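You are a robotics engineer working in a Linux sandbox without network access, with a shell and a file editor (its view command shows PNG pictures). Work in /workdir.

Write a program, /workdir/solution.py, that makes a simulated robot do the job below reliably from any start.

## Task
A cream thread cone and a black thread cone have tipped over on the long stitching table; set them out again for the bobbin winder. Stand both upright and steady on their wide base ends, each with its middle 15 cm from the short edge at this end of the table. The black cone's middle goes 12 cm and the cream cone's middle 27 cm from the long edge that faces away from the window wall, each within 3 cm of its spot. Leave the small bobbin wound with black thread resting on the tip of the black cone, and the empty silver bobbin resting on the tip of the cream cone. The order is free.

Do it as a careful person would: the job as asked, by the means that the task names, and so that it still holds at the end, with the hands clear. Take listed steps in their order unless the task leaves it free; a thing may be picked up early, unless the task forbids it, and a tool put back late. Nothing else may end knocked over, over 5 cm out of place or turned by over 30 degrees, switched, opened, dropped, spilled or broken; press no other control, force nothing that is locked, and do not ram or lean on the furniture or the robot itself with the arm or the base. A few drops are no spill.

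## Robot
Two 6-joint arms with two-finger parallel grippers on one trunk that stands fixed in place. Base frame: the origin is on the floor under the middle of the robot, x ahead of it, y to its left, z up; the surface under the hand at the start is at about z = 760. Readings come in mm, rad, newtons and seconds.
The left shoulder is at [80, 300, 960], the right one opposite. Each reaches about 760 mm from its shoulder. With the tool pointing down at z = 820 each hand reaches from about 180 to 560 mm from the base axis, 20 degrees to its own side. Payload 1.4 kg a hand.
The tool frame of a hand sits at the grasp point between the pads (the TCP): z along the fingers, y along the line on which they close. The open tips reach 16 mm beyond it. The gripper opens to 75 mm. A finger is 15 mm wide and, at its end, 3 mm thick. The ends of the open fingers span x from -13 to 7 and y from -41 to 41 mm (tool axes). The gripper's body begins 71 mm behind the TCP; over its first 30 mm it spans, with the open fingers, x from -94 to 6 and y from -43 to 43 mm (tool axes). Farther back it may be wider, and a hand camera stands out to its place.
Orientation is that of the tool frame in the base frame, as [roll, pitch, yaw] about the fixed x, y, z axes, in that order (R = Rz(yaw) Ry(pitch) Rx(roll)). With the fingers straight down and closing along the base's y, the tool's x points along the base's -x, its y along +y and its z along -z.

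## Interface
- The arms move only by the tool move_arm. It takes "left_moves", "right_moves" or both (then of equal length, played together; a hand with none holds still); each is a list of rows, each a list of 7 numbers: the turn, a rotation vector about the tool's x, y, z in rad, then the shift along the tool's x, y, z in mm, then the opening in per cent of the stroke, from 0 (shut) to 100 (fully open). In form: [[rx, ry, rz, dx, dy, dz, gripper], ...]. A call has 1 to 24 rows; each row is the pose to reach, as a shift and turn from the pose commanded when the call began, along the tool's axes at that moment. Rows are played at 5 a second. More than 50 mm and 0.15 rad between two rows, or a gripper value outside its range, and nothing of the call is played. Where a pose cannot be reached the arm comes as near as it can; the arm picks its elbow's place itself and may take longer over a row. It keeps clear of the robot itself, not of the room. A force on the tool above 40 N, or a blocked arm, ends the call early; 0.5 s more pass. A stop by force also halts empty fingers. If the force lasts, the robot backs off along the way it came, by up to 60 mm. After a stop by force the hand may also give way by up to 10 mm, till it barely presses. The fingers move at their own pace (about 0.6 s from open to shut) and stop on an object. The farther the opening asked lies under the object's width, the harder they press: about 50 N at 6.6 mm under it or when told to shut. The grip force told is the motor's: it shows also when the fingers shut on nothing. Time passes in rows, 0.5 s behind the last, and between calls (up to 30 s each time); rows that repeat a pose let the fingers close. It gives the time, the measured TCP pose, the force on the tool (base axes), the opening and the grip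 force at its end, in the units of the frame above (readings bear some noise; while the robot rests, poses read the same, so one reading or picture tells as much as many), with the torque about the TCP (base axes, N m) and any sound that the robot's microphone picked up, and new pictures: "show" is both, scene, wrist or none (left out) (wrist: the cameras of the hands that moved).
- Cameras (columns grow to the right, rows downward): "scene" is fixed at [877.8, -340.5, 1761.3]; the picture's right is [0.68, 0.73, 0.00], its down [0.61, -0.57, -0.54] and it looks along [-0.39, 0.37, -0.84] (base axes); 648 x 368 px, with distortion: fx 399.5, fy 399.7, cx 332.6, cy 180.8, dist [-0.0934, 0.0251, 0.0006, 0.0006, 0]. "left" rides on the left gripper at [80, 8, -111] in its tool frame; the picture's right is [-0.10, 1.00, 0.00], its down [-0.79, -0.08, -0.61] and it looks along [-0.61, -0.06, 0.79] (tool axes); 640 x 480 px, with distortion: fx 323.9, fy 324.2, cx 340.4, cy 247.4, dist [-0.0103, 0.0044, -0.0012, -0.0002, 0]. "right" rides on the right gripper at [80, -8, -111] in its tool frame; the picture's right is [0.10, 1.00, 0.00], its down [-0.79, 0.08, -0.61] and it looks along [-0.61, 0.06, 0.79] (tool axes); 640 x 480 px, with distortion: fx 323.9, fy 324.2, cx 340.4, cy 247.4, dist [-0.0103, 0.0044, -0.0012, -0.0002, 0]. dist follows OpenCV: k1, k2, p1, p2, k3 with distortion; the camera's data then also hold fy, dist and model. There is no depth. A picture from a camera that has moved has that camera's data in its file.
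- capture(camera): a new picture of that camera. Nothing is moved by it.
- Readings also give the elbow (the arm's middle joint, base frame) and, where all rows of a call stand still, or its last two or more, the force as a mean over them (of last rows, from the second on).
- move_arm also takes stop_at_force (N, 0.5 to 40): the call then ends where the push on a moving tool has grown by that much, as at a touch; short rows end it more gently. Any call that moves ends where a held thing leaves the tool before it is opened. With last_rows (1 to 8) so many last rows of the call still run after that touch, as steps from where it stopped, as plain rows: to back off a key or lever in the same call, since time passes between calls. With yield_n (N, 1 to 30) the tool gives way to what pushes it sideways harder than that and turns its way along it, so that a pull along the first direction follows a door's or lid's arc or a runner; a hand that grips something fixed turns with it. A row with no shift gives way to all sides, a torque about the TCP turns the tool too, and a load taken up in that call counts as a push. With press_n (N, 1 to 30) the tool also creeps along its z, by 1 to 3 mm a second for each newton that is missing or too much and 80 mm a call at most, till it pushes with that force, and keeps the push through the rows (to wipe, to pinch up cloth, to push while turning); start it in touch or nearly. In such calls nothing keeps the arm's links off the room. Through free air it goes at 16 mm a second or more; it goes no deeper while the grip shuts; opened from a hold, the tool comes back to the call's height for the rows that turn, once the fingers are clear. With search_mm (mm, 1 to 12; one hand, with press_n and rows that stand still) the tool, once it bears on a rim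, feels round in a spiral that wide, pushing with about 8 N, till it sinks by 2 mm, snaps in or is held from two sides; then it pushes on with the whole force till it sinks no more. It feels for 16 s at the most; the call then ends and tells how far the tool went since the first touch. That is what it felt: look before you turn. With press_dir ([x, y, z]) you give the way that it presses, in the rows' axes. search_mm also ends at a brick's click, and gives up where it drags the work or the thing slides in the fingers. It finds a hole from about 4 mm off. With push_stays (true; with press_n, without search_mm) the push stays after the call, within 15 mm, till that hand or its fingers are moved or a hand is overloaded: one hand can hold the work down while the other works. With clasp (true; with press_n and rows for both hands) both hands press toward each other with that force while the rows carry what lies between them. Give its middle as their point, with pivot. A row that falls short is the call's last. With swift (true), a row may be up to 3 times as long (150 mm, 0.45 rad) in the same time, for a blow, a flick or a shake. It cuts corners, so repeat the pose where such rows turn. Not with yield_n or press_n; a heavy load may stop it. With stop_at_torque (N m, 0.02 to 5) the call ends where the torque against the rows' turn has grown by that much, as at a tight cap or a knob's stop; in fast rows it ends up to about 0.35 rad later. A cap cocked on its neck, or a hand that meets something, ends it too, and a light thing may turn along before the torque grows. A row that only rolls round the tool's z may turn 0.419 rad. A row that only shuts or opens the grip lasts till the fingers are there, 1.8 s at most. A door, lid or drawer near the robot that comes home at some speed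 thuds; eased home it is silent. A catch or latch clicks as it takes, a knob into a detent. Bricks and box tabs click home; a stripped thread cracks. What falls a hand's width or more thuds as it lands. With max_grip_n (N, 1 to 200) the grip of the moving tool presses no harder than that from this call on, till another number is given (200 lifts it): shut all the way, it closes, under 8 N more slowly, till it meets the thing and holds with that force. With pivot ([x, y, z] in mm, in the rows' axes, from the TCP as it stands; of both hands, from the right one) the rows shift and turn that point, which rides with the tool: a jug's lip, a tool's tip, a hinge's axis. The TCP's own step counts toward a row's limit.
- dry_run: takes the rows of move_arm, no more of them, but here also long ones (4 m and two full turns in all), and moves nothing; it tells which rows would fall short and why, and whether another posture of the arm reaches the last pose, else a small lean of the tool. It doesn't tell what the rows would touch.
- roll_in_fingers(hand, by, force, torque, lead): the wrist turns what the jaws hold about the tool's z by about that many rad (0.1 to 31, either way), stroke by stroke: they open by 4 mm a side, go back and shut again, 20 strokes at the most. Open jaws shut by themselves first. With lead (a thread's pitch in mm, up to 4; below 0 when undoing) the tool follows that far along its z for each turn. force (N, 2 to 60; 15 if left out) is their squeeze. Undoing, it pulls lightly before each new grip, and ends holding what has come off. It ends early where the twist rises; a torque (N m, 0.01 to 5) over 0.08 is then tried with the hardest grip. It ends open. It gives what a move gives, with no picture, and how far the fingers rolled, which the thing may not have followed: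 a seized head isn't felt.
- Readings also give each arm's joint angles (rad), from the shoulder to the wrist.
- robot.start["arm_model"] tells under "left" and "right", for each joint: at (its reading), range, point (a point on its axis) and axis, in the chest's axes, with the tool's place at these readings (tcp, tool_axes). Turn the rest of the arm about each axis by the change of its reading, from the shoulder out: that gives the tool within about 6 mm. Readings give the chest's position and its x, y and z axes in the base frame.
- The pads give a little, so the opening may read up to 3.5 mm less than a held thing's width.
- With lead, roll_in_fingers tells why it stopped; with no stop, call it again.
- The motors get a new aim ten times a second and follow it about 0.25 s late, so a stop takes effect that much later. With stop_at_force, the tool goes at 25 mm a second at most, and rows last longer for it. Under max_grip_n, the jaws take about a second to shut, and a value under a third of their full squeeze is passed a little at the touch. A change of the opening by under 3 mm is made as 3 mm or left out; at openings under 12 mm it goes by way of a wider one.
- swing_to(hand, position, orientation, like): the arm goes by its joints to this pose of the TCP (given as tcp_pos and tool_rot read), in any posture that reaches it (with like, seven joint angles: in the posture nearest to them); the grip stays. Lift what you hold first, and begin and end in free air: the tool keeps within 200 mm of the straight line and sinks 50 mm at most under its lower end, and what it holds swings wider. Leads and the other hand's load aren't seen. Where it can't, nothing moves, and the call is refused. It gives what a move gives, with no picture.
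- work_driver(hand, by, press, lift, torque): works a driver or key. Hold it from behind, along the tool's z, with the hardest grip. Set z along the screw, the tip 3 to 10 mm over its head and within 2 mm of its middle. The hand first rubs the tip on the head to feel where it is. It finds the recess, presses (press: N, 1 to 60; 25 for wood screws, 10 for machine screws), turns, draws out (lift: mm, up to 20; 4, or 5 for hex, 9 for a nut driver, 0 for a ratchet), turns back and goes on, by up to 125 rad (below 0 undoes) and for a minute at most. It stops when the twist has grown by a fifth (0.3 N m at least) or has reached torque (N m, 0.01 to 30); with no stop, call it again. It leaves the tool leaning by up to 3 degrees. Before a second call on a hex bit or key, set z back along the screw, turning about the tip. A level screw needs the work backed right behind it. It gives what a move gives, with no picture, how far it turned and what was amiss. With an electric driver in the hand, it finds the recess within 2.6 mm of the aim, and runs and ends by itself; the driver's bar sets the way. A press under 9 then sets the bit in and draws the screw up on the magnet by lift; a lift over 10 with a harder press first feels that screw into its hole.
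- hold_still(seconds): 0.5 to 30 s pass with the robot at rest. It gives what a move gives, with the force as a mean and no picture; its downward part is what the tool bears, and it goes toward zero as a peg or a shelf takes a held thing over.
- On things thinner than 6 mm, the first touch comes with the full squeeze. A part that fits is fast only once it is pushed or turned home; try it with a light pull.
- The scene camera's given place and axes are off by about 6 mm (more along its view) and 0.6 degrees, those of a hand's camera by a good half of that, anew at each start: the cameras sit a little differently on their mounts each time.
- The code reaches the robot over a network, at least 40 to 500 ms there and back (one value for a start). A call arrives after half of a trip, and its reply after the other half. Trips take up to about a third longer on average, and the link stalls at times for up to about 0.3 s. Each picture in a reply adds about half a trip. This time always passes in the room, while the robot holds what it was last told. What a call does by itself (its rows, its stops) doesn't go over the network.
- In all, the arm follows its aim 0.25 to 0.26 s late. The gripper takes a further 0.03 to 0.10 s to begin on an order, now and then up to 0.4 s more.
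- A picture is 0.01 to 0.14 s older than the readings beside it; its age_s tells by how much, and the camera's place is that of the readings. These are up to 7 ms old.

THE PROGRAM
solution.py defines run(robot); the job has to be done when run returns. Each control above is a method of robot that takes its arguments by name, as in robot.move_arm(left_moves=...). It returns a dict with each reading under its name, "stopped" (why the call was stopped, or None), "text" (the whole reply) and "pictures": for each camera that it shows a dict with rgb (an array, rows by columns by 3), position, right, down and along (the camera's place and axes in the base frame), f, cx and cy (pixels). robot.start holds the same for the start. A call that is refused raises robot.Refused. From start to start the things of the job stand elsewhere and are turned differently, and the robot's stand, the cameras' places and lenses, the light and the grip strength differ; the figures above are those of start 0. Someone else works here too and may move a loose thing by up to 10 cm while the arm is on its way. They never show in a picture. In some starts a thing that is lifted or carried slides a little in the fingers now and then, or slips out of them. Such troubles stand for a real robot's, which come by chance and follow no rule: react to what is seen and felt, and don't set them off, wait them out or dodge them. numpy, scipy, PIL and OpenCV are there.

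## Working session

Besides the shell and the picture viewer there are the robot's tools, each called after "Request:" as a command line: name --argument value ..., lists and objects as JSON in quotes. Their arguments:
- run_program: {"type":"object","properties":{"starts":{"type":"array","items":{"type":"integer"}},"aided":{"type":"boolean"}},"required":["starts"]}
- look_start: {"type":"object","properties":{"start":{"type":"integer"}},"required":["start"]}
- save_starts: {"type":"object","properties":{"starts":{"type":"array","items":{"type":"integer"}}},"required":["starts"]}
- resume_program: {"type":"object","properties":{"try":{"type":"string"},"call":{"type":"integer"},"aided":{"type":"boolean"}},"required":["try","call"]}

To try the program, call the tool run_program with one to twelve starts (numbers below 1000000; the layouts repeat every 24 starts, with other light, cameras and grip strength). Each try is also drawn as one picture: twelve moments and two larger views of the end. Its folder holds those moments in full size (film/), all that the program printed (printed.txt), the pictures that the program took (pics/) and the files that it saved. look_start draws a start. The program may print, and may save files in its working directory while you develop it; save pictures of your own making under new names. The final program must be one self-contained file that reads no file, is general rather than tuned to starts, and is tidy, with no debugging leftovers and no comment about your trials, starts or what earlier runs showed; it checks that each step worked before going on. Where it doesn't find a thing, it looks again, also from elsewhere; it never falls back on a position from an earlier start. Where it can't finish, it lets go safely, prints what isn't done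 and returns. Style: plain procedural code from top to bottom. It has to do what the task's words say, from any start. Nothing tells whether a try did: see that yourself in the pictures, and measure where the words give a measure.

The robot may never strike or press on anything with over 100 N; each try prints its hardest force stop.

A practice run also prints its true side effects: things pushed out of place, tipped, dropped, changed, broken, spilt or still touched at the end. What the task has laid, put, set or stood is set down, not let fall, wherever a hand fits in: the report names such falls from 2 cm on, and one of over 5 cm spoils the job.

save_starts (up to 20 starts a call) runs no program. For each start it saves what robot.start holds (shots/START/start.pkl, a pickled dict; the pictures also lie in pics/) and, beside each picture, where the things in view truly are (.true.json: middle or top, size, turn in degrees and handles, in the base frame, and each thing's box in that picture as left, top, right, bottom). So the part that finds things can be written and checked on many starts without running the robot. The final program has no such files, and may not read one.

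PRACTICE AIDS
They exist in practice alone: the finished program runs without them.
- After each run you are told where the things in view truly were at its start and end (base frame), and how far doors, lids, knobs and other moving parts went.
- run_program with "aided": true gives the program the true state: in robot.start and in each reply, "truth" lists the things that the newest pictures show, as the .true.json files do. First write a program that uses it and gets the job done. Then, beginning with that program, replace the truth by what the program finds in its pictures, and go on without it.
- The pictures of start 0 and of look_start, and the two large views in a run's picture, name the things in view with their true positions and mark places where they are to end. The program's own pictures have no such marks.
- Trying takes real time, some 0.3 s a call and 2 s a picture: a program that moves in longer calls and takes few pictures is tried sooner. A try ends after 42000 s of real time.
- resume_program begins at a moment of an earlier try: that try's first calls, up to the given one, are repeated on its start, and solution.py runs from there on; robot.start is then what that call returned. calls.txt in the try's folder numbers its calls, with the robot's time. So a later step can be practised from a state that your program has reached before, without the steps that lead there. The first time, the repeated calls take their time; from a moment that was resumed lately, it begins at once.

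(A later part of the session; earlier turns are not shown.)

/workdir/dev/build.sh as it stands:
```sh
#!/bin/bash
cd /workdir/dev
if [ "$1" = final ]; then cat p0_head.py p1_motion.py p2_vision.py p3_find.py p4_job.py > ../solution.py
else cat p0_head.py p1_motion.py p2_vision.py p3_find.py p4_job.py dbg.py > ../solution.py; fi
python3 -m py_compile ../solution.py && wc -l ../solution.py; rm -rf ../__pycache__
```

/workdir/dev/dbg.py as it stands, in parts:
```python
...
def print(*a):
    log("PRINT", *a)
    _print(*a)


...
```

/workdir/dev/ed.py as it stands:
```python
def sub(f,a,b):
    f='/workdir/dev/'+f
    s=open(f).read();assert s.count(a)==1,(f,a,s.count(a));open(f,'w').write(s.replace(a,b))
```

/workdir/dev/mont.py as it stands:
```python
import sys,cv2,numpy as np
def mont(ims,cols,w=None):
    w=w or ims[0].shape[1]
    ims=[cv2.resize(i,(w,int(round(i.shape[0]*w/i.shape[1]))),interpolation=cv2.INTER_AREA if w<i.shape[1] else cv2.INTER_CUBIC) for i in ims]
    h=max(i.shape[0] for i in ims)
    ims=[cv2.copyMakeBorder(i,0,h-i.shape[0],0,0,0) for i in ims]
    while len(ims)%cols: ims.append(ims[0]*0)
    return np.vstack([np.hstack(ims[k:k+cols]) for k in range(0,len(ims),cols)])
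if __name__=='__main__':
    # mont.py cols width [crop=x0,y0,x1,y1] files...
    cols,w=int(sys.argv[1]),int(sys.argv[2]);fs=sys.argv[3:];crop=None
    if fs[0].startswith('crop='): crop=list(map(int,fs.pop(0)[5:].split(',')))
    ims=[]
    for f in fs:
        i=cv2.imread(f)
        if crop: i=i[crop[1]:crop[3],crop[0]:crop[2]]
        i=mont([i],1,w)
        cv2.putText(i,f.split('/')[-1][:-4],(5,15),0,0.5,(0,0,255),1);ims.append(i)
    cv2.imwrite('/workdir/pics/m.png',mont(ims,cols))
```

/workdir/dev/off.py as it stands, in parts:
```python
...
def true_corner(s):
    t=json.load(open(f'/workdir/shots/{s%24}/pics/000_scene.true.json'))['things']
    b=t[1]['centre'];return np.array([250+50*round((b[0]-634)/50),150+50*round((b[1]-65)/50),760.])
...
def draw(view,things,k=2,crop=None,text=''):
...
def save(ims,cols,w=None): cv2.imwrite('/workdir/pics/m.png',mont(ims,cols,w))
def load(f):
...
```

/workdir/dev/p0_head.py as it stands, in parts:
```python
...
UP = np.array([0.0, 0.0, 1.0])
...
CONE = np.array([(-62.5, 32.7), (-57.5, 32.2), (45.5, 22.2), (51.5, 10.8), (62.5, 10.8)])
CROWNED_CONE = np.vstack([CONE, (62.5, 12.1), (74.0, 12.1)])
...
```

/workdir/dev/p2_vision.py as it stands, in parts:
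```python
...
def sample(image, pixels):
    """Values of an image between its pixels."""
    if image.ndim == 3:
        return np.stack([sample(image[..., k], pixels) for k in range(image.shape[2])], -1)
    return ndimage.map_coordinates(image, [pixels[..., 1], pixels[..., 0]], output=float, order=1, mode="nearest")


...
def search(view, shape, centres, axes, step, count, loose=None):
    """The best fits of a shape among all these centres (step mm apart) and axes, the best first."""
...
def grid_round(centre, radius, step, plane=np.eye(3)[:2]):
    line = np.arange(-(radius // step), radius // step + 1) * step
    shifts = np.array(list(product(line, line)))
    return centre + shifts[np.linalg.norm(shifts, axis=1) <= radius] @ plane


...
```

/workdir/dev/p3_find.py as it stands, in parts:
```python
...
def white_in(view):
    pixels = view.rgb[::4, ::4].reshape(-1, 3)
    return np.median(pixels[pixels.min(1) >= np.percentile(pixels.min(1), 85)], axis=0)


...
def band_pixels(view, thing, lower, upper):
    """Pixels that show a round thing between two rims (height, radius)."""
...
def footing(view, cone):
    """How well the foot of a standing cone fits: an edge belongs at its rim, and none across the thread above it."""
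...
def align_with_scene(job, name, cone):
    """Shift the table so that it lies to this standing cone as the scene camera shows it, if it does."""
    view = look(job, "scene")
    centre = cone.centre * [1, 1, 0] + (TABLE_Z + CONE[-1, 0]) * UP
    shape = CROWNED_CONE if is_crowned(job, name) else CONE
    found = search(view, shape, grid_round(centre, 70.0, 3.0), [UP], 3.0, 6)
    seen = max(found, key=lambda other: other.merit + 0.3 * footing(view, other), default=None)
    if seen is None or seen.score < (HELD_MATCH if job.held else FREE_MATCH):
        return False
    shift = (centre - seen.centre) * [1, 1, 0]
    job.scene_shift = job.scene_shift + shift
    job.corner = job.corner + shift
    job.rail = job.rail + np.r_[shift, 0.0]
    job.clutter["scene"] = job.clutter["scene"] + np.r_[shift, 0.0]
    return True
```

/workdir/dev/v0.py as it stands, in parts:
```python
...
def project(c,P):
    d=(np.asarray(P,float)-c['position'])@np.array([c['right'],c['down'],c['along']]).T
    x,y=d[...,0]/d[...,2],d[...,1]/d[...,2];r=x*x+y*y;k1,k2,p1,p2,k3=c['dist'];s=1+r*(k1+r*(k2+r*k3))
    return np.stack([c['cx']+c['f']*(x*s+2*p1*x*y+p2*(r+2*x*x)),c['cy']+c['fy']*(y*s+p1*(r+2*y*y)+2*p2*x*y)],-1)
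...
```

View /workdir/pics/m.png

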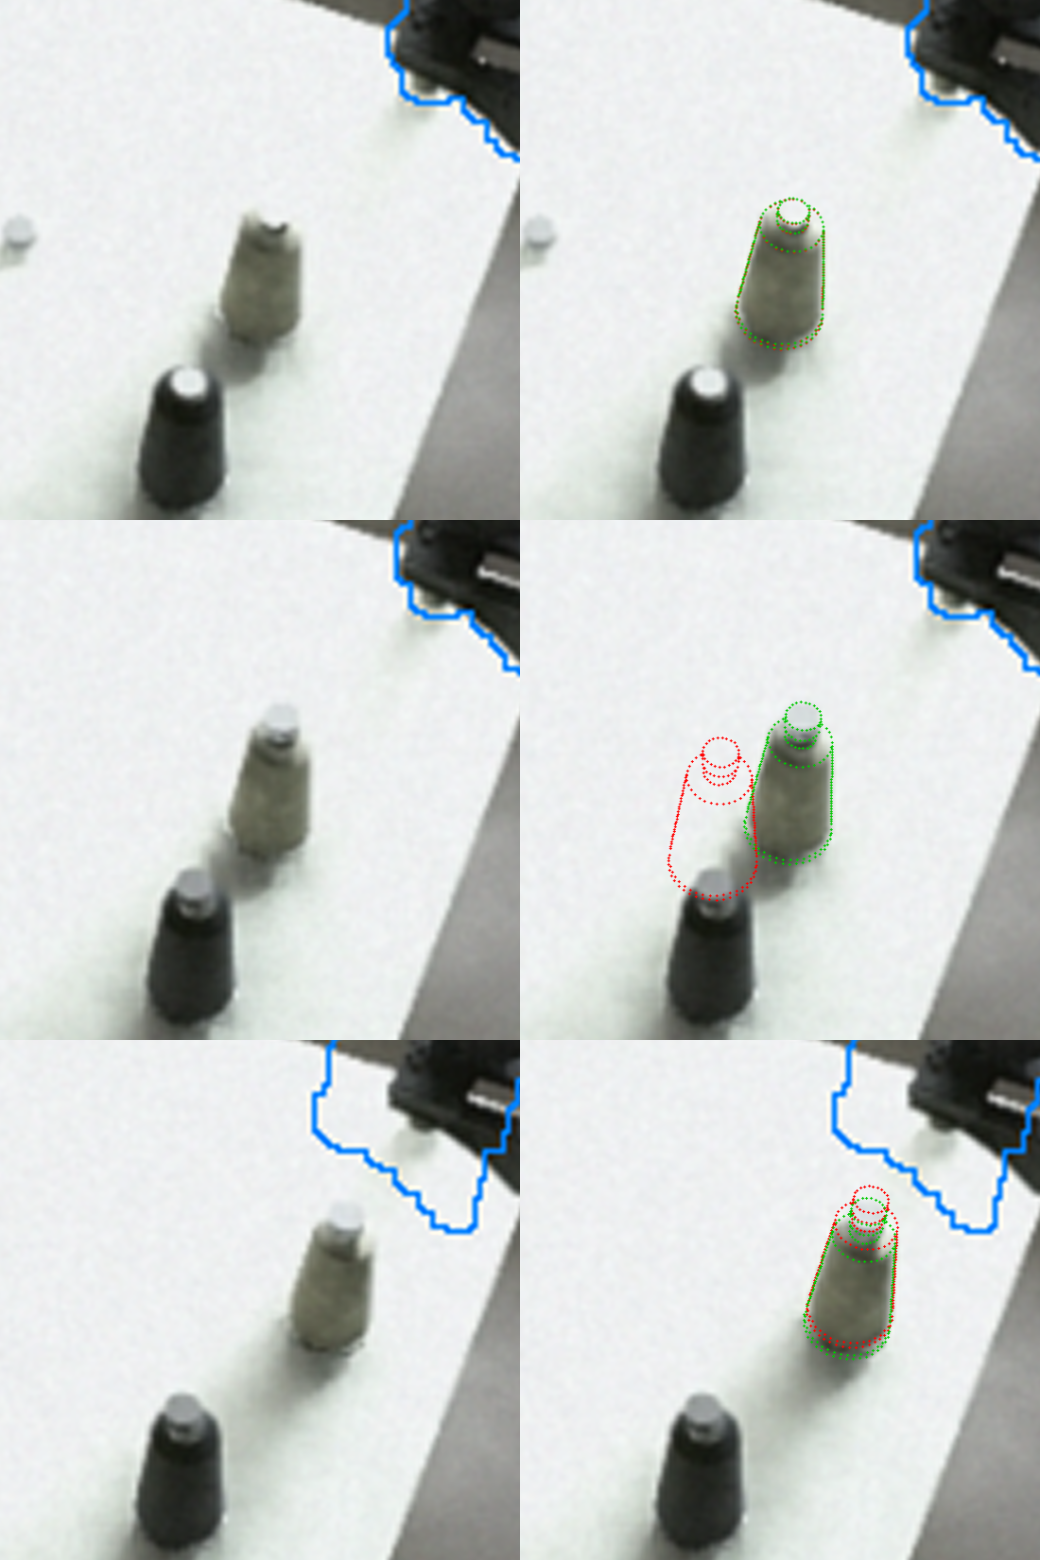

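```bash
cd /workdir/dev; export OMP_NUM_THREADS=1 OPENBLAS_NUM_THREADS=1; cat > t66.py <<'EOF'
from off import *
if not os.path.exists('scenefits2.pkl'):
  n={};R=[]
  for f in sorted(glob.glob('/workdir/runs/01[4-9]_*/v*_scene_align*.pkl')):
    job,v,T=load(f);s=int(f.split('start')[1].split('/')[0])
    off=job.corner-true_corner(s)
    for t in T:
        c=np.array(t['centre'],float)
        if 'cone' in t['name'] and t['tilt']<=8 and c[0]<true_corner(s)[0]+260 and abs(c[2]-823)<6:
            nm='black' if c[1]>true_corner(s)[1]-195 else 'cream'
            if job.held not in (None,nm): continue
            held=job.held==nm
            bob=[b for b in T if 'bobbin' in b['name'] and np.linalg.norm(np.array(b['centre'])-c-[0,0,68])<12]
            k=(s,nm,held,bool(bob));n[k]=n.get(k,0)+1
            if n[k]>2: continue
            r=search(v,CROWNED_CONE if bob else CONE,grid_round((c+off)*[1,1,0]+[0,0,822.5],70.,3.),[UP],3.,6)
            u=[]
            for x in r:
                if all(np.linalg.norm(x.centre-y.centre)>3 for y in u): u.append(x)
            R.append((f,s,nm,'held' if held else 'crown' if bob else 'free',u,c+off))
  pickle.dump(R,open('scenefits2.pkl','wb'))
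R=pickle.load(open('scenefits2.pkl','rb'))
def fill(view,cone):
    px=band_pixels(view,cone,*CONE[1:3])
    if len(px)==0: return 0
    w=white_in(view)
    return np.mean(np.abs(sample(view.rgb,px)/w-1).max(1)>0.12)
ims=[]
for f,s,nm,kind,u,c in R:
    if not u: continue
    job,v,T=load(f)
    u.sort(key=lambda o:-(o.merit+.3*footing(v,o)))
    if nm=='cream' or kind=='held' or np.linalg.norm((u[0].centre-c)[:2])>8:
      print(s,f.split('/')[-1][:4],nm,kind,' | '.join(f"{x.score:.2f} f{footing(v,x):.2f} F{fill(v,x):.2f} {(x.centre-c)[:2].round().astype(int)}" for x in u[:3]),flush=True)
    if nm=='cream' and kind!='held':
        p=project(v,c);ims.append(draw(v,u[:1],3,(p[0],p[1],50,60),f'{s}'))
save(ims,10,150)
EOF
timeout 570 python3 t66.py
```

```text
105 v010 cream held 0.27 f0.40 F1.00 [-11  -2] | 0.25 f-0.01 F1.00 [-17  -3] | 0.12 f-0.17 F0.36 [-47  52]
105 v013 cream free 0.30 f0.45 F0.58 [ 0 -2] | 0.22 f0.36 F0.91 [ 3 19] | 0.22 f0.19 F0.87 [-5 29]
105 v080 cream free 0.30 f0.42 F0.58 [ 0 -2] | 0.23 f0.25 F0.90 [ 5 18] | 0.23 f0.13 F0.86 [-5 29]
105 v016 cream held 0.28 f0.36 F1.00 [-8 -2] | 0.27 f-0.04 F1.00 [-16  -2] | 0.17 f-0.35 F0.65 [-52  -7]
105 v025 black held 0.49 f0.70 F0.97 [-3  1] | 0.09 f0.15 F1.00 [-3 26] | 0.14 f-0.02 F0.33 [-54 -52]
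105 v027 black held 0.46 f0.75 F0.90 [-5  1] | 0.14 f0.10 F0.96 [-14 -54] | 0.13 f-0.58 F0.64 [ 38 -11]
98 v017 black held 0.13 f-0.17 F1.00 [1 4] | 0.05 f0.00 F1.00 [21 16] | 0.06 f-0.11 F0.92 [-34 -27]
98 v032 cream held 0.15 f0.43 F1.00 [-7 -7] | 0.10 f-0.03 F0.05 [65 10] | 0.07 f-0.03 F0.06 [-64  27]
98 v034 cream free 0.49 f0.22 F1.00 [-1  2] | 0.12 f0.04 F0.04 [-62  12] | 0.25 f-0.52 F1.00 [11 20]
98 v041 cream held 0.10 f0.55 F1.00 [  7 -48] | 0.17 f0.03 F1.00 [-7 -8] | 0.17 f-0.01 F0.05 [68 22]
98 v043 cream free 0.49 f0.21 F1.00 [0 2] | 0.29 f-0.54 F1.00 [ 9 17] | 0.06 f-0.04 F0.01 [ 31 -54]
98 v088 cream crown 0.50 f0.22 F1.00 [-1  1] | 0.26 f-0.50 F1.00 [ 9 17] | 0.26 f-0.50 F1.00 [11 19]
98 v089 cream crown 0.50 f0.29 F1.00 [-1  1] | 0.25 f-0.51 F1.00 [11 20] | 0.13 f-0.50 F0.87 [-16 -30]
100 v010 black held 0.46 f0.65 F1.00 [-3  7] | 0.16 f-0.24 F0.84 [-39  29] | 0.23 f-0.44 F0.80 [15 -1]
100 v019 cream held 0.28 f0.21 F1.00 [0 0] | 0.11 f-0.07 F1.00 [77 -1] | 0.08 f-0.03 F1.00 [34 49]
100 v021 cream free 0.38 f0.50 F0.47 [1 0] | 0.17 f0.22 F0.85 [ 5 20] | 0.16 f-0.06 F0.99 [-4 32]
100 v097 cream crown 0.36 f0.48 F0.49 [4 0] | 0.14 f-0.04 F0.99 [-4 32] | 0.16 f-0.51 F0.50 [16 -2]
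100 v098 cream crown 0.36 f0.47 F0.50 [4 0] | 0.12 f0.11 F0.00 [ -8 -26] | 0.15 f-0.06 F0.99 [-4 31]
106 v010 black held 0.43 f0.68 F1.00 [-8  6] | 0.11 f0.49 F1.00 [-1 26] | 0.15 f-0.02 F0.14 [  2 -40]
106 v012 black free 0.50 f0.65 F1.00 [-8  4] | 0.24 f-0.42 F0.91 [16 12] | 0.15 f-0.40 F0.84 [-52 -16]
106 v020 cream held 0.52 f-0.04 F1.00 [-9  4] | 0.26 f0.24 F1.00 [-37 -13] | 0.13 f0.23 F0.06 [-53  45]
106 v022 cream free 0.45 f0.24 F0.82 [-6  4] | 0.31 f0.33 F0.87 [-6 17] | 0.19 f0.03 F0.46 [-3 66]
106 v022 black free 0.51 f0.67 F1.00 [-8  4] | 0.17 f-0.15 F0.56 [ -1 -46] | 0.21 f-0.51 F0.97 [16 12]
106 v048 cream crown 0.40 f0.33 F0.84 [-5  6] | 0.18 f0.08 F0.49 [-6 60] | 0.20 f-0.19 F0.72 [-33 -13]
106 v048 black crown 0.52 f0.67 F1.00 [-8  3] | 0.16 f-0.13 F0.51 [ -6 -47] | 0.24 f-0.46 F0.97 [17 12]
106 v049 cream crown 0.41 f0.33 F0.84 [-5  6] | 0.18 f0.07 F0.49 [-4 61] | 0.12 f0.27 F0.08 [-54  41]
106 v049 black crown 0.52 f0.64 F1.00 [-8  3] | 0.17 f-0.10 F0.49 [ -5 -48] | 0.16 f-0.25 F0.88 [-47 -13]
107 v021 cream held 0.36 f-0.19 F1.00 [-13 -12] | 0.14 f0.27 F0.05 [-62  23] | 0.15 f-0.19 F0.67 [-10  31]
107 v023 cream free 0.34 f0.45 F0.76 [-5 -5] | 0.32 f0.14 F0.74 [-14 -13] | 0.24 f0.19 F0.45 [-15  50]
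107 v034 cream held 0.33 f0.35 F0.83 [-4 12] | 0.18 f0.31 F0.80 [-3 -3] | 0.17 f0.06 F0.52 [-14  36]
107 v036 cream free 0.42 f0.42 F0.76 [-3 -5] | 0.31 f0.37 F0.83 [-2 12] | 0.22 f0.14 F0.62 [-11  32]
107 v043 black held 0.16 f0.00 F1.00 [-7 -4] | 0.16 f-0.20 F0.40 [ -4 -58] | 0.13 f-0.09 F1.00 [-23 -10]
107 v045 black free 0.51 f0.56 F0.99 [-7 -9] | 0.17 f-0.07 F0.33 [-61  30] | 0.18 f-0.20 F0.42 [ -4 -65]
107 v071 cream crown 0.40 f0.42 F0.77 [-2 -3] | 0.21 f0.17 F0.64 [-10  33] | 0.16 f-0.69 F0.60 [49 37]
107 v071 black crown 0.45 f0.53 F0.99 [-7 -8] | 0.16 f-0.11 F0.34 [-61  30] | 0.16 f-0.26 F0.42 [ -4 -66]
107 v090 cream crown 0.38 f0.20 F0.83 [-2 -4] | 0.25 f-0.09 F0.88 [12  9] | 0.19 f0.07 F0.65 [-7 29]
129 v024 cream free 0.44 f0.19 F1.00 [-5  6] | 0.36 f-0.44 F1.00 [ 2 25] | 0.27 f-0.42 F0.95 [-14 -23]
129 v055 cream crown 0.46 f0.07 F1.00 [-4  6] | 0.31 f-0.40 F0.99 [ 6 34] | 0.32 f-0.50 F1.00 [ 3 25]
129 v056 cream crown 0.44 f-0.00 F1.00 [-4  6] | 0.33 f-0.46 F1.00 [ 2 25] | 0.31 f-0.36 F0.99 [ 7 35]
120 v023 cream held 0.37 f0.00 F1.00 [-5  3] | 0.11 f0.18 F0.71 [-63  37] | 0.15 f-0.08 F1.00 [60 35]
120 v025 cream free 0.44 f0.39 F0.73 [-4  4] | 0.22 f0.17 F1.00 [-2 18] | 0.12 f0.42 F0.24 [-66  25]
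120 v034 black held 0.28 f0.64 F1.00 [-11   4] | 0.12 f-0.15 F1.00 [-22  61] | 0.13 f-0.20 F0.54 [55 20]
120 v036 cream free 0.45 f0.34 F0.74 [-4  4] | 0.22 f0.22 F1.00 [-2 19] | 0.13 f0.08 F0.97 [-17  49]
120 v043 black held 0.22 f0.14 F1.00 [-9  4] | 0.08 f0.47 F1.00 [-8 28] | 0.17 f-0.16 F0.54 [55 19]
120 v102 cream held 0.35 f0.21 F0.78 [-2  6] | 0.29 f0.07 F0.97 [-2 22] | 0.16 f-0.07 F0.14 [ -6 -62]
121 v010 black held 0.30 f0.67 F1.00 [-10   9] | 0.11 f0.09 F0.28 [  0 -27] | 0.14 f-0.05 F0.11 [-11 -41]
121 v012 black held 0.34 f0.35 F1.00 [-9 12] | 0.10 f0.31 F1.00 [-2 30] | 0.13 f-0.04 F0.16 [-16 -40]
121 v033 cream held 0.40 f0.64 F1.00 [-11   3] | 0.16 f0.41 F0.12 [-52  51] | 0.20 f-0.06 F1.00 [-34  -2]
121 v036 cream free 0.42 f0.43 F0.78 [-2  6] | 0.25 f0.39 F0.90 [ 1 23] | 0.16 f-0.01 F0.59 [-13  54]
121 v102 cream crown 0.40 f0.46 F0.76 [-2  6] | 0.25 f0.42 F0.86 [-3 24] | 0.16 f0.01 F0.68 [-8 50]
121 v103 cream crown 0.41 f0.50 F0.77 [-2  6] | 0.26 f0.47 F0.85 [-3 26] | 0.17 f0.07 F0.67 [-6 52]
123 v010 black held 0.48 f0.60 F1.00 [-6 14] | 0.29 f-0.16 F1.00 [-20  29] | 0.13 f-0.10 F0.04 [-57 -17]
123 v012 black held 0.36 f0.31 F1.00 [-7 14] | 0.32 f0.03 F0.95 [-38  40] | 0.13 f-0.19 F0.05 [-49 -24]
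123 v014 black free 0.57 f0.66 F1.00 [-4  7] | 0.48 f0.23 F1.00 [1 4] | 0.27 f-0.42 F0.83 [-38  37]
123 v021 cream held 0.20 f0.13 F0.00 [-1  5] | 0.13 f0.18 F0.96 [ 3 33] | 0.11 f0.06 F0.30 [-42  63]
123 v023 cream free 0.43 f0.64 F0.47 [1 5] | 0.25 f0.43 F0.31 [-6 -9] | 0.17 f-0.05 F1.00 [ 8 41]
123 v055 cream free 0.43 f0.64 F0.49 [1 5] | 0.25 f0.39 F0.31 [-7 -8] | 0.17 f-0.04 F1.00 [ 8 41]
125 v017 black held 0.09 f-0.02 F0.04 [-40 -14] | 0.06 f0.00 F1.00 [8 2] | 0.06 f0.00 F0.00 [-4 15]
125 v026 cream held 0.24 f0.22 F1.00 [18 -3] | 0.23 f-0.31 F1.00 [ 4 20] | 0.10 f-0.03 F0.03 [-45  -9]
125 v028 cream free 0.37 f0.08 F1.00 [8 2] | 0.38 f-0.39 F1.00 [-3 23] | 0.18 f-0.14 F1.00 [-13  68]
125 v035 cream held 0.16 f0.47 F1.00 [13  0] | 0.23 f-0.23 F1.00 [8 8] | 0.11 f-0.02 F0.05 [-64  37]
125 v037 cream free 0.37 f-0.33 F1.00 [8 6] | 0.34 f-0.38 F1.00 [-1 23] | 0.17 f-0.26 F0.96 [ 19 -17]
125 v096 cream crown 0.34 f0.07 F1.00 [10  1] | 0.30 f-0.39 F1.00 [-3 28] | 0.30 f-0.40 F1.00 [-5 31]
125 v097 cream crown 0.33 f0.03 F1.00 [9 2] | 0.30 f-0.35 F1.00 [-3 28] | 0.31 f-0.37 F1.00 [-5 31]
126 v030 cream held 0.30 f0.78 F1.00 [-2 -7] | 0.35 f-0.10 F1.00 [-1  1] | 0.15 f0.14 F1.00 [ 15 -18]
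126 v033 cream free 0.38 f0.40 F1.00 [-2 -9] | 0.42 f0.22 F1.00 [-1  0] | 0.33 f-0.49 F1.00 [ 2 20]
126 v040 black held 0.33 f0.42 F1.00 [-2 -4] | 0.17 f-0.07 F0.00 [59 15] | 0.15 f-0.06 F0.04 [-59  13]
126 v042 cream free 0.38 f0.26 F1.00 [-2 -9] | 0.41 f0.01 F1.00 [-1  2] | 0.34 f-0.37 F0.95 [ 2 19]
126 v076 cream crown 0.38 f0.19 F0.96 [-2  2] | 0.33 f0.09 F0.96 [-1  5] | 0.11 f-0.06 F0.04 [54 15]
126 v077 cream crown 0.38 f0.14 F0.96 [-2  2] | 0.36 f0.03 F0.97 [-3 -2] | 0.26 f-0.65 F0.90 [ 4 37]
127 v017 black held 0.57 f0.34 F1.00 [-9  4] | 0.10 f-0.07 F0.62 [ 14 -51] | 0.11 f-0.11 F0.20 [65 -1]
127 v019 black free 0.64 f0.49 F1.00 [-8  4] | 0.11 f-0.08 F1.00 [-18  61] | 0.17 f-0.32 F0.96 [-32   4]
127 v026 cream held 0.46 f0.29 F1.00 [-9  5] | 0.13 f0.10 F0.37 [-62  38] | 0.12 f-0.07 F1.00 [53 24]
127 v028 cream free 0.43 f0.37 F0.78 [-9  4] | 0.23 f-0.06 F1.00 [-2 21] | 0.13 f0.03 F0.63 [-60  35]
127 v028 black free 0.67 f0.50 F1.00 [-9  4] | 0.10 f-0.00 F1.00 [-15  53] | 0.16 f-0.38 F0.88 [-74  16]
127 v057 cream crown 0.45 f0.43 F0.76 [-9  4] | 0.16 f0.35 F1.00 [-4 41] | 0.10 f0.00 F0.12 [ 36 -44]
127 v057 black crown 0.61 f0.55 F1.00 [-8  4] | 0.14 f0.03 F1.00 [-12  38] | 0.11 f-0.10 F1.00 [-18 -50]
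127 v058 cream crown 0.46 f0.37 F0.76 [-9  4] | 0.16 f0.34 F1.00 [-4 41] | 0.22 f-0.11 F1.00 [-2 21]
127 v058 black crown 0.61 f0.54 F1.00 [-9  4] | 0.14 f0.04 F1.00 [-12  37] | 0.16 f-0.38 F0.99 [-32   4]
128 v012 cream held 0.41 f0.61 F1.00 [3 4] | 0.15 f0.07 F0.66 [-3 52] | 0.16 f-0.03 F1.00 [-26  -2]
128 v014 cream held 0.33 f0.38 F1.00 [1 4] | 0.15 f0.20 F0.72 [ 1 38] | 0.17 f-0.14 F1.00 [-31  -1]
128 v016 cream free 0.32 f0.59 F0.55 [6 4] | 0.20 f0.61 F0.18 [-55  46] | 0.28 f0.36 F0.77 [ 0 30]
128 v023 black held 0.43 f0.76 F0.91 [0 6] | 0.18 f0.18 F0.93 [  7 -24] | 0.18 f-0.30 F0.61 [18  0]
128 v025 cream free 0.32 f0.56 F0.55 [6 4] | 0.29 f0.29 F0.73 [-4 34] | 0.26 f-0.00 F0.03 [  2 -24]
128 v053 cream crown 0.35 f0.54 F0.55 [7 5] | 0.27 f0.25 F0.72 [-5 34] | 0.18 f0.55 F0.17 [-57  44]
128 v054 cream crown 0.36 f0.54 F0.55 [7 5] | 0.18 f0.58 F0.17 [-58  44] | 0.27 f0.25 F0.74 [-5 33]
132 v017 black held 0.43 f0.65 F1.00 [-5 11] | 0.14 f-0.33 F0.69 [-42  38] | 0.14 f-0.43 F1.00 [-20  34]
132 v019 black held 0.37 f0.69 F1.00 [-4 12] | 0.12 f-0.14 F0.08 [-60  -8] | 0.08 f-0.14 F0.15 [-44 -24]
132 v021 black free 0.60 f0.73 F1.00 [-3  8] | 0.55 f0.29 F1.00 [1 3] | 0.14 f-0.09 F0.72 [43 30]
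132 v035 cream held 0.21 f0.00 F0.00 [-2  5]
132 v037 cream free 0.36 f0.39 F0.24 [-2  4] | 0.26 f-0.02 F0.18 [  8 -10] | 0.22 f-0.48 F0.12 [ 37 -36]
132 v037 black free 0.58 f0.74 F1.00 [-3  8] | 0.14 f-0.04 F0.73 [42 30] | 0.14 f-0.67 F0.94 [ 11 -19]
132 v063 cream crown 0.35 f0.40 F0.24 [-2  5] | 0.25 f0.04 F0.13 [  8 -12] | 0.20 f0.17 F0.08 [ -6 -16]
132 v064 cream crown 0.36 f0.39 F0.24 [-1  5] | 0.24 f0.00 F0.17 [  9 -11] | 0.22 f-0.49 F0.10 [ 36 -35]
133 v017 black held 0.37 f0.53 F1.00 [-9 15] | 0.12 f0.37 F1.00 [-5 38] | 0.16 f0.10 F0.60 [-55  29]
133 v026 cream held 0.28 f0.31 F1.00 [-5  4] | 0.15 f0.19 F0.10 [-42  60] | 0.21 f-0.13 F0.64 [ 0 50]
133 v028 cream free 0.41 f0.42 F0.55 [-3  5] | 0.30 f0.17 F0.77 [-6 33] | 0.24 f-0.00 F0.01 [ -9 -24]
133 v055 cream crown 0.41 f0.40 F0.55 [-2  5] | 0.28 f0.13 F0.73 [-8 33] | 0.21 f-0.01 F0.03 [-15 -24]
133 v056 cream crown 0.41 f0.41 F0.55 [-2  5] | 0.28 f0.15 F0.73 [-9 33] | 0.22 f-0.02 F0.01 [-15 -24]
134 v010 black held 0.19 f-0.14 F1.00 [2 4] | 0.16 f-0.22 F0.53 [-44 -56] | 0.16 f-0.27 F1.00 [-15 -18]
134 v019 cream held 0.31 f0.09 F1.00 [-6 -8] | 0.15 f0.27 F0.12 [-49  46] | 0.26 f-0.48 F1.00 [ 7 21]
134 v021 cream held 0.37 f0.11 F1.00 [-6 -8] | 0.37 f-0.26 F1.00 [-1  2] | 0.19 f-0.05 F1.00 [-26 -57]
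134 v023 cream free 0.42 f-0.08 F1.00 [-1  4] | 0.35 f-0.33 F1.00 [ 6 19] | 0.25 f-0.49 F0.97 [-13 -21]
134 v049 cream crown 0.38 f0.08 F1.00 [-5 -5] | 0.39 f-0.11 F1.00 [-1  4] | 0.27 f-0.51 F0.99 [13 33]
134 v050 cream crown 0.38 f0.07 F1.00 [-5 -4] | 0.39 f-0.08 F1.00 [-1  4] | 0.26 f-0.50 F0.99 [13 33]
135 v010 black held 0.22 f0.69 F1.00 [-17  12] | 0.13 f0.59 F0.53 [-23  -1] | 0.14 f-0.12 F0.03 [ 61 -36]
135 v012 black free 0.45 f0.67 F1.00 [-8  6] | 0.18 f-0.08 F0.68 [37 30] | 0.13 f-0.12 F0.01 [-48 -30]
135 v019 cream held 0.33 f0.40 F1.00 [-7  7] | 0.08 f0.19 F1.00 [-11  32] | 0.07 f-0.09 F1.00 [-5 56]
135 v021 cream held 0.33 f0.42 F1.00 [-8  6] | 0.13 f0.09 F1.00 [-11  34] | 0.15 f-0.49 F1.00 [16  1]
135 v023 cream free 0.30 f0.33 F0.40 [-6  7] | 0.19 f0.04 F0.12 [-19  -3] | 0.14 f-0.06 F1.00 [-3 52]
135 v030 black held 0.31 f0.61 F1.00 [-16   7] | 0.20 f-0.16 F0.76 [-33 -50] | 0.10 f-0.08 F0.23 [65 11]
135 v034 cream free 0.29 f0.31 F0.40 [-6  7] | 0.21 f0.02 F0.13 [-20  -2] | 0.14 f-0.06 F1.00 [-3 52]
135 v061 cream crown 0.40 f0.28 F0.40 [-6  7] | 0.23 f0.02 F0.35 [-24  11] | 0.13 f-0.11 F0.99 [-7 53]
135 v061 black crown 0.61 f0.45 F0.99 [-8  4] | 0.13 f-0.18 F0.37 [58 13] | 0.14 f-0.22 F0.95 [ 8 52]
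135 v062 cream crown 0.39 f0.33 F0.40 [-6  7] | 0.23 f-0.01 F0.35 [-24  10] | 0.13 f-0.09 F0.99 [-4 52]
135 v062 black crown 0.62 f0.47 F0.96 [-8  4] | 0.13 f-0.21 F0.95 [ 9 51] | 0.12 f-0.17 F0.36 [58 13]
136 v010 black held 0.14 f-0.07 F0.89 [ 2 -4] | 0.10 f-0.00 F1.00 [-30  21] | 0.09 f-0.06 F0.72 [-29 -30]
136 v019 cream held 0.20 f-0.12 F1.00 [-9 21] | 0.09 f0.18 F1.00 [44 38] | 0.18 f-0.18 F1.00 [-4  2]
136 v021 cream free 0.34 f-0.17 F1.00 [-1  0] | 0.21 f0.16 F0.42 [35 63] | 0.29 f-0.20 F1.00 [-6 22]
136 v047 cream crown 0.24 f0.25 F0.41 [39 53] | 0.34 f-0.19 F1.00 [-1  2] | 0.30 f-0.16 F1.00 [-7 25]
136 v048 cream crown 0.25 f0.23 F0.41 [39 53] | 0.34 f-0.20 F1.00 [-1  1] | 0.31 f-0.12 F1.00 [-7 25]
136 v055 cream held 0.17 f0.06 F0.99 [  3 -10] | 0.17 f0.01 F0.88 [  2 -51] | 0.23 f-0.34 F1.00 [-2  3]
136 v064 cream held 0.21 f0.19 F0.08 [50 29] | 0.18 f0.00 F0.51 [31 67] | 0.22 f-0.31 F1.00 [-2  6]
137 v017 black held 0.58 f0.71 F1.00 [-4  7] | 0.11 f-0.04 F0.29 [ 61 -12] | 0.11 f-0.26 F0.26 [ 32 -61]
137 v033 cream held 0.07 f0.02 F1.00 [-50  50] | 0.07 f0.00 F0.00 [17 -6]
137 v035 cream free 0.51 f0.38 F0.29 [-2  1] | 0.10 f0.06 F0.91 [27 37] | 0.11 f-0.15 F0.02 [ 32 -62]
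137 v103 cream crown 0.47 f0.38 F0.31 [-1  1] | 0.09 f0.08 F0.88 [29 36] | 0.13 f-0.13 F0.02 [ 34 -62]
137 v104 cream crown 0.46 f0.38 F0.32 [-1  1] | 0.09 f0.05 F0.91 [28 37] | 0.13 f-0.11 F0.02 [ 33 -61]
138 v010 black held 0.10 f0.00 F1.00 [-12  45] | 0.09 f-0.01 F1.00 [-70   8] | 0.07 f0.06 F1.00 [ 0 56]
138 v019 cream held 0.28 f0.18 F1.00 [-5  1] | 0.29 f0.10 F1.00 [-12  -7] | 0.27 f0.01 F1.00 [-16 -12]
138 v021 cream free 0.29 f0.37 F0.92 [-4  3] | 0.27 f0.18 F0.92 [ 6 22] | 0.24 f0.08 F0.80 [-13 -10]
138 v028 black held 0.38 f0.56 F1.00 [-9  1] | 0.18 f-0.34 F0.98 [19 23] | 0.15 f-0.37 F0.51 [62 -4]
138 v032 cream free 0.30 f0.43 F0.90 [-4  3] | 0.26 f0.08 F0.96 [ 8 22] | 0.21 f0.20 F0.53 [-17  55]
138 v069 cream crown 0.30 f0.33 F0.87 [-2  2] | 0.28 f0.33 F0.89 [-2  5] | 0.22 f0.21 F0.52 [-18  53]
138 v070 cream crown 0.30 f0.39 F0.87 [-2  2] | 0.21 f0.19 F0.51 [-18  53] | 0.21 f0.08 F0.80 [-16 -14]
139 v010 black held 0.40 f0.54 F0.95 [-3  1] | 0.18 f-0.01 F0.50 [-49  24] | 0.13 f-0.18 F0.07 [-50 -35]
139 v012 black held 0.45 f0.58 F0.89 [-4  0] | 0.16 f0.13 F0.85 [-48  22] | 0.10 f-0.05 F0.21 [  4 -54]
139 v021 cream held 0.25 f0.43 F1.00 [-9  2] | 0.22 f0.36 F1.00 [-11  -8] | 0.21 f-0.34 F1.00 [-30   3]
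139 v023 cream free 0.41 f0.64 F0.49 [-2 -1] | 0.20 f0.02 F0.95 [-10  29] | 0.15 f-0.32 F0.92 [-7 52]
139 v051 cream crown 0.47 f0.63 F0.47 [-1 -1] | 0.28 f0.05 F0.45 [-26   1] | 0.18 f0.08 F0.88 [-12  26]
139 v052 cream crown 0.46 f0.64 F0.49 [-2 -1] | 0.27 f0.07 F0.45 [-26   1] | 0.18 f0.01 F0.91 [-12  28]
140 v010 black held 0.09 f0.00 F0.00 [-1  4]
140 v019 cream held 0.39 f0.26 F1.00 [-10  -4] | 0.39 f0.33 F1.00 [-8 -1] | 0.14 f-0.10 F0.15 [-51  35]
140 v021 cream held 0.41 f-0.16 F1.00 [-10  -3] | 0.15 f-0.07 F0.04 [-64  22] | 0.12 f-0.31 F0.94 [-45 -49]
140 v023 cream free 0.44 f0.05 F1.00 [-6  5] | 0.22 f-0.02 F0.00 [  1 -76] | 0.24 f-0.43 F0.88 [-21 -18]
140 v054 cream crown 0.45 f0.04 F1.00 [-5  5] | 0.11 f0.01 F0.00 [ 15 -56] | 0.28 f-0.69 F0.99 [10 26]
140 v055 cream crown 0.45 f0.05 F1.00 [-6  5] | 0.10 f0.01 F0.00 [ 15 -56] | 0.27 f-0.66 F0.99 [10 26]
```

```bash
cd /workdir/runs; for d in 01[6-9]_*; do echo -n "$d: "; grep "align_with_scene -> (True" $d/log.txt | sed -E "s/.*'shift', \(\[ *([-0-9.]+) *, *([-0-9.]+).*/(\1,\2)/" | tr '\n' ' '; echo; done
```

```text
016_start105: (14.8,5.1) (15.9,4.6) (9.7,4.3) (17.6,4.7) 
016_start98: (-2.9,4.9) (6.3,23.5) (4.3,25.1) (2.4,36.3) (6.,24.1) 
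017_start100: (-2.4,-9.5) (-5.4,-7.1) (-11.6,0.7) (-0.5,14.1) (-2.5,10.4) 
017_start106: (2.7,-7.5) (-4.5,-3.3) (0.4,-4.1) (-4.9,-3.) (-4.6,11.3) (-7.3,2.7) 
017_start107: (-4.2,-1.8) (-17.4,-10.3) (-23.,-14.5) (-11.4,-4.5) (-10.,-9.5) (-24.6,-16.5) 
017_start129: (-4.4,2.4) (-5.9,0.1) (-2.8,4.6) (8.,16.7) 
018_start120: (-1.5,-1.6) (-5.8,-2.9) (-2.9,-12.3) (-2.4,-10.7) (-4.5,-25.1) (39.8,-68.5) (-6.5,-12.5) (-9.9,-21.4) (-0.8,-24.) (-9.5,-21.2) 
018_start121: (5.9,-12.3) (2.7,-13.) (-4.6,-10.6) (-0.5,-5.2) (-8.3,-12.2) (-2.6,-10.8) (-9.7,-13.1) 
018_start123: (19.2,-7.5) (19.3,-8.1) (17.1,-5.5) (8.7,0.9) (12.2,-12.5) (8.5,0.9) 
018_start125: (-18.4,-10.1) (-12.3,-32.) (-17.3,-37.8) (-18.4,-36.5) (-20.8,-26.6) (-32.6,-21.8) (-20.5,-26.8) 
018_start126: (15.2,-0.5) (13.1,-5.9) (18.4,6.3) (18.1,12.1) (17.7,15.2) (16.4,16.2) (18.3,5.5) 
018_start127: (-4.3,3.8) (-11.7,2.8) (-8.9,0.8) (-9.8,2.7) (-17.6,5.8) (-12.5,3.8) 
018_start128: (10.6,9.2) (12.3,9.7) (5.1,7.9) (2.7,1.4) (0.6,2.8) (13.2,-2.2) (1.7,-0.3) 
018_start132: (9.,6.6) (8.6,6.1) (7.6,10.1) (2.9,14.6) (2.5,11.1) (1.6,9.9) 
019_start133: (9.1,-3.2) (9.4,4.5) (6.1,10.) (8.3,13.2) (4.5,10.9) 
019_start134: (4.5,-2.7) (11.6,12.6) (9.8,11.2) (11.2,13.9) (0.8,1.) (0.8,26.3) 
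019_start135: (-4.5,-19.7) (-14.7,-9.8) (-14.,-9.1) (-14.7,-12.) (-1.,-1.7) (1.6,-2.4) (-6.1,0.9) (-7.1,-29.3) (-5.7,-11.3) 
019_start136: (1.7,0.5) (5.3,-0.) (0.4,1.8) (-32.,-43.4) (7.4,12.5) (6.9,5.5) (2.9,16.1) (7.9,4.9) 
019_start137: (-5.4,-1.3) (-4.1,-0.4) (-2.3,8.4) (-4.9,20.4) (-2.8,20.5) 
019_start138: (23.6,0.9) (22.,-8.3) (25.7,-0.9) (26.5,1.5) (23.,5.6) (18.1,11.2) (17.4,0.3) 
019_start139: (11.4,-14.9) (12.5,-14.8) (12.5,-17.4) (17.,-6.3) (10.2,11.3) (14.8,7.6) 
019_start140: (-0.5,-14.1) (11.9,-5.5) (10.7,-6.1) (1.3,-12.8) (-3.8,-22.4) (-6.5,-21.6) 
```

```bash
cd /workdir/dev; cat > e.py <<'EOF'
from ed import sub
sub('p3_find.py','grid_round(centre, 70.0, 3.0), [UP], 3.0, 6)','grid_round(centre, 40.0, 3.0), [UP], 3.0, 5)')
EOF
python3 e.py; ./build.sh
```

```text
1636 ../solution.py
```

Request:
run_program --starts '[141,142,143,144,145,146,147,148,149,153,154,161]' --aided true

```text
start 141: the program ran to its end; ended at 641 s after 437 calls; force stops 0; side effects: none; picture: runs/020_start141/film.png
truly, at the start (base frame, mm): thread cone middle [633.0, 0.0, 787.0], turned -90.0 degrees; thread cone middle [634.0, 115.0, 787.0], turned -90.0 degrees; empty bobbin middle [366.0, -282.0, 766.0], turned -51.0 degrees; bobbin middle [312.0, 62.0, 765.0], turned -111.0 degrees; thread cone middle [685.0, -240.0, 822.0], turned 29.0 degrees; thread cone middle [765.0, -240.0, 822.0], turned 12.0 degrees
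truly, at the end (base frame, mm): thread cone middle [404.0, -84.0, 822.0], turned -129.0 degrees; thread cone middle [403.0, 73.0, 822.0], turned -18.0 degrees; empty bobbin middle [319.0, -306.0, 766.0], turned -50.0 degrees; bobbin middle [404.0, 70.0, 890.0], turned -140.0 degrees
Setback: the empty bobbin is not where it was.
Setback: the empty bobbin is not where it was.
Setback: the empty bobbin is not where it was.
Setback: the fingers do not get round the empty bobbin.
Setback: the fingers do not get round the empty bobbin.
Setback: the fingers do not get round the empty bobbin.
Setback: the empty bobbin is not where it was.
Setback: the fingers do not get round the empty bobbin.
Not done: the empty bobbin is not in its place.

start 142: the program ran to its end; ended at 331 s after 223 calls; force stops 0; side effects: none; picture: runs/020_start142/film.png
truly, at the start (base frame, mm): thread cone middle [633.0, -100.0, 787.0], turned -90.0 degrees; thread cone middle [634.0, 15.0, 787.0], turned -90.0 degrees; empty bobbin middle [423.0, -357.0, 766.0], turned 151.0 degrees; bobbin middle [307.0, -61.0, 765.0], turned -163.0 degrees; thread cone middle [699.0, -340.0, 822.0], turned 29.0 degrees; thread cone middle [779.0, -340.0, 822.0], turned 12.0 degrees
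truly, at the end (base frame, mm): thread cone middle [401.0, -176.0, 822.0], turned -148.0 degrees; thread cone middle [398.0, -27.0, 822.0], turned -133.0 degrees; empty bobbin middle [403.0, -176.0, 891.0], turned 143.0 degrees; bobbin middle [399.0, -26.0, 890.0], turned 140.0 degrees

start 143: the program ran to its end; ended at 313 s after 212 calls; force stops 0; side effects: none; picture: runs/020_start143/film.png
truly, at the start (base frame, mm): thread cone middle [583.0, 0.0, 787.0], turned -90.0 degrees; thread cone middle [584.0, 115.0, 787.0], turned -90.0 degrees; empty bobbin middle [502.0, -23.0, 766.0], turned 174.0 degrees; bobbin middle [268.0, 154.0, 765.0], turned 30.0 degrees; thread cone middle [757.0, -240.0, 822.0], turned 29.0 degrees
truly, at the end (base frame, mm): thread cone middle [353.0, -78.0, 822.0], turned -124.0 degrees; thread cone middle [360.0, 80.0, 822.0], turned -18.0 degrees; empty bobbin middle [356.0, -76.0, 891.0], turned 176.0 degrees; bobbin middle [363.0, 81.0, 890.0], turned -26.0 degrees
Setback: the wound bobbin is somewhere else at each look.

start 144: the program ran to its end; ended at 340 s after 231 calls; force stops 0; side effects: none; picture: runs/020_start144/film.png
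truly, at the start (base frame, mm): thread cone middle [633.0, -50.0, 787.0], turned -90.0 degrees; thread cone middle [634.0, 65.0, 787.0], turned -90.0 degrees; empty bobbin middle [517.0, -350.0, 766.0], turned -13.0 degrees; bobbin middle [395.0, -58.0, 765.0], turned 120.0 degrees
truly, at the end (base frame, mm): thread cone middle [394.0, -129.0, 822.0], turned -137.0 degrees; thread cone middle [401.0, 24.0, 822.0], turned -16.0 degrees; empty bobbin middle [395.0, -131.0, 891.0], turned 61.0 degrees; bobbin middle [400.0, 24.0, 890.0], turned 83.0 degrees
Setback: the empty bobbin is not where it was.

start 145: the program ran to its end; ended at 481 s after 350 calls; force stops 0; side effects: none; picture: runs/020_start145/film.png
truly, at the start (base frame, mm): thread cone middle [633.0, 0.0, 787.0], turned -90.0 degrees; thread cone middle [634.0, 115.0, 787.0], turned -90.0 degrees; empty bobbin middle [658.0, -236.0, 766.0], turned -26.0 degrees; bobbin middle [583.0, 73.0, 765.0], turned 96.0 degrees
truly, at the end (base frame, mm): thread cone middle [397.0, -78.0, 822.0], turned -110.0 degrees; third stitching row table top top [2450.0, -100.0, 760.0], turned -180.0 degrees; thread cone middle [401.0, 74.0, 822.0], turned -19.0 degrees; empty bobbin middle [714.0, -283.0, 766.0], turned -27.0 degrees; bobbin middle [403.0, 72.0, 890.0], turned 87.0 degrees
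Setback: the right arm stopped: stopped in row 12 (right hand): the held thing left the tool; the commanded pose is now the measured one.
Setback: the wound bobbin is not where it was.
Setback: there is no room to take the empty bobbin.
Setback: the right arm stopped: stopped in row 6 (right hand): the arm was blocked (forearm on something outside); the commanded pose is now the measured one.
Setback: the fingers do not get round the empty bobbin.
Setback: the right arm stopped: stopped in row 5 (right hand): the arm was blocked; the commanded pose is now the measured one.
Setback: the right arm stopped: stopped in row 5 (right hand): the arm was blocked; the commanded pose is now the measured one.
Setback: the fingers do not get round the empty bobbin.
Setback: there is no room to take the empty bobbin.
Not done: the empty bobbin is not in its place.

start 146: the program ran to its end; ended at 368 s after 227 calls; force stops 0; side effects: none; picture: runs/020_start146/film.png
truly, at the start (base frame, mm): thread cone middle [633.0, -50.0, 787.0], turned -90.0 degrees; thread cone middle [634.0, 65.0, 787.0], turned -90.0 degrees; empty bobbin middle [290.0, -307.0, 766.0], turned -96.0 degrees; bobbin middle [330.0, -45.0, 765.0], turned -3.0 degrees; thread cone middle [657.0, -290.0, 822.0], turned 29.0 degrees; thread cone middle [737.0, -290.0, 822.0], turned 12.0 degrees
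truly, at the end (base frame, mm): thread cone middle [401.0, -129.0, 822.0], turned -135.0 degrees; thread cone middle [404.0, 23.0, 822.0], turned -18.0 degrees; empty bobbin middle [405.0, -127.0, 891.0], turned -49.0 degrees; bobbin middle [403.0, 23.0, 890.0], turned -32.0 degrees; thread cone middle [657.0, -290.0, 822.0], turned 29.0 degrees

start 147: the program ran to its end; ended at 272 s after 197 calls; force stops 0; side effects: none; picture: runs/020_start147/film.png
truly, at the start (base frame, mm): thread cone middle [633.0, -50.0, 787.0], turned -90.0 degrees; thread cone middle [634.0, 65.0, 787.0], turned -90.0 degrees; empty bobbin middle [519.0, -267.0, 766.0], turned -122.0 degrees; bobbin middle [280.0, 125.0, 765.0], turned -97.0 degrees; thread cone middle [744.0, -290.0, 822.0], turned 29.0 degrees; thread cone middle [824.0, -290.0, 822.0], turned 12.0 degrees
truly, at the end (base frame, mm): thread cone middle [402.0, -134.0, 822.0], turned -137.0 degrees; thread cone middle [402.0, 17.0, 822.0], turned -20.0 degrees; empty bobbin middle [403.0, -132.0, 891.0], turned -128.0 degrees; bobbin middle [403.0, 16.0, 890.0], turned -154.0 degrees

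start 148: the program ran to its end; ended at 6 s after 3 calls; force stops 0; side effects: none; picture: runs/020_start148/film.png
truly, at the start (base frame, mm): thread cone middle [633.0, -50.0, 787.0], turned -90.0 degrees; thread cone middle [634.0, 65.0, 787.0], turned -90.0 degrees; empty bobbin middle [629.0, -115.0, 766.0], turned -167.0 degrees; bobbin middle [607.0, 28.0, 765.0], turned -9.0 degrees
truly, at the end (base frame, mm): thread cone middle [633.0, -50.0, 787.0], turned -90.0 degrees; thread cone middle [634.0, 65.0, 787.0], turned -90.0 degrees; empty bobbin middle [629.0, -115.0, 766.0], turned -167.0 degrees; bobbin middle [607.0, 28.0, 765.0], turned -9.0 degrees
Setback: there is no clear way for the left arm.
Not done: the table is not to be seen, so nothing was moved.

start 149: the program ran to its end; ended at 328 s after 235 calls; force stops 0; side effects: none; picture: runs/020_start149/film.png
truly, at the start (base frame, mm): thread cone middle [633.0, -50.0, 787.0], turned -90.0 degrees; thread cone middle [629.0, 69.0, 787.0], turned -91.0 degrees; empty bobbin middle [672.0, -270.0, 766.0], turned -121.0 degrees; bobbin middle [398.0, -40.0, 765.0], turned -146.0 degrees
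truly, at the end (base frame, mm): thread cone middle [398.0, -129.0, 822.0], turned -131.0 degrees; thread cone middle [406.0, 18.0, 822.0], turned -17.0 degrees; empty bobbin middle [397.0, -129.0, 891.0], turned -136.0 degrees; bobbin middle [408.0, 19.0, 890.0], turned -180.0 degrees
Setback: the wound bobbin is not where it was.

start 153: the program ran to its end; ended at 369 s after 239 calls; force stops 4, the hardest at 40 N; side effects: none; picture: runs/020_start153/film.png
truly, at the start (base frame, mm): thread cone middle [621.0, -9.0, 786.0], turned 124.0 degrees; thread cone middle [634.0, 67.0, 786.0], turned -90.0 degrees; empty bobbin middle [682.0, -76.0, 766.0], turned -52.0 degrees; bobbin middle [531.0, -12.0, 765.0], turned -51.0 degrees
truly, at the end (base frame, mm): thread cone middle [404.0, -114.0, 822.0], turned -50.0 degrees; third stitching row table top top [2450.0, -150.0, 760.0], turned -180.0 degrees; thread cone middle [408.0, 23.0, 822.0], turned -14.0 degrees; empty bobbin middle [682.0, -76.0, 766.0], turned -52.0 degrees; bobbin middle [408.0, 21.0, 890.0], turned -60.0 degrees
Setback: there is no room to take the black cone.
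Setback: there is no room to take the empty bobbin.
Setback: there is no room to take the empty bobbin.
Setback: the right arm stopped: stopped in row 9 (right hand): the force on the tool passed its limit at 40 N (the readings are from after the stop); the commanded pose is now the measured one.
Setback: there is no room to take the empty bobbin.
Setback: the right arm stopped: stopped in row 8 (right hand): the force on the tool passed its limit at 40 N (the readings are from after the stop); the commanded pose is now the measured one.
Setback: there is no room to take the empty bobbin.
While drawing back: the right arm stopped: stopped in row 9 (right hand): the force on the tool passed its limit at 40 N (the readings are from after the stop); the commanded pose is now the measured one.
Setback: there is no room to take the empty bobbin.
Setback: the right arm stopped: stopped in row 8 (right hand): the force on the tool passed its limit at 40 N (the readings are from after the stop); the commanded pose is now the measured one.
Not done: the empty bobbin is not in its place.

start 154: the program ran to its end; ended at 277 s after 201 calls; force stops 0; side effects: none; picture: runs/020_start154/film.png
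truly, at the start (base frame, mm): thread cone middle [683.0, 0.0, 787.0], turned -90.0 degrees; thread cone middle [684.0, 115.0, 787.0], turned -90.0 degrees; empty bobbin middle [623.0, -82.0, 766.0], turned -25.0 degrees; bobbin middle [514.0, 167.0, 765.0], turned 100.0 degrees
truly, at the end (base frame, mm): thread cone middle [457.0, -68.0, 822.0], turned -115.0 degrees; thread cone middle [458.0, 69.0, 822.0], turned -7.0 degrees; empty bobbin middle [457.0, -67.0, 891.0], turned -49.0 degrees; bobbin middle [459.0, 70.0, 890.0], turned 74.0 degrees
Setback: there is no room to take the cream cone.

start 161: the program ran to its end; ended at 447 s after 328 calls; force stops 0; side effects: none; picture: runs/020_start161/film.png
truly, at the start (base frame, mm): thread cone middle [633.0, -50.0, 787.0], turned -90.0 degrees; thread cone middle [634.0, 65.0, 787.0], turned -90.0 degrees; empty bobbin middle [517.0, -127.0, 766.0], turned -69.0 degrees; bobbin middle [387.0, 94.0, 765.0], turned 138.0 degrees; thread cone middle [784.0, -290.0, 822.0], turned 29.0 degrees
truly, at the end (base frame, mm): thread cone middle [399.0, -121.0, 822.0], turned -159.0 degrees; thread cone middle [411.0, 27.0, 822.0], turned -13.0 degrees; empty bobbin middle [401.0, -120.0, 891.0], turned -103.0 degrees; bobbin middle [412.0, 26.0, 890.0], turned 105.0 degrees
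Setback: the cream cone stands 25 mm off its spot.
Setback: the cream cone stands 29 mm off its spot.
```

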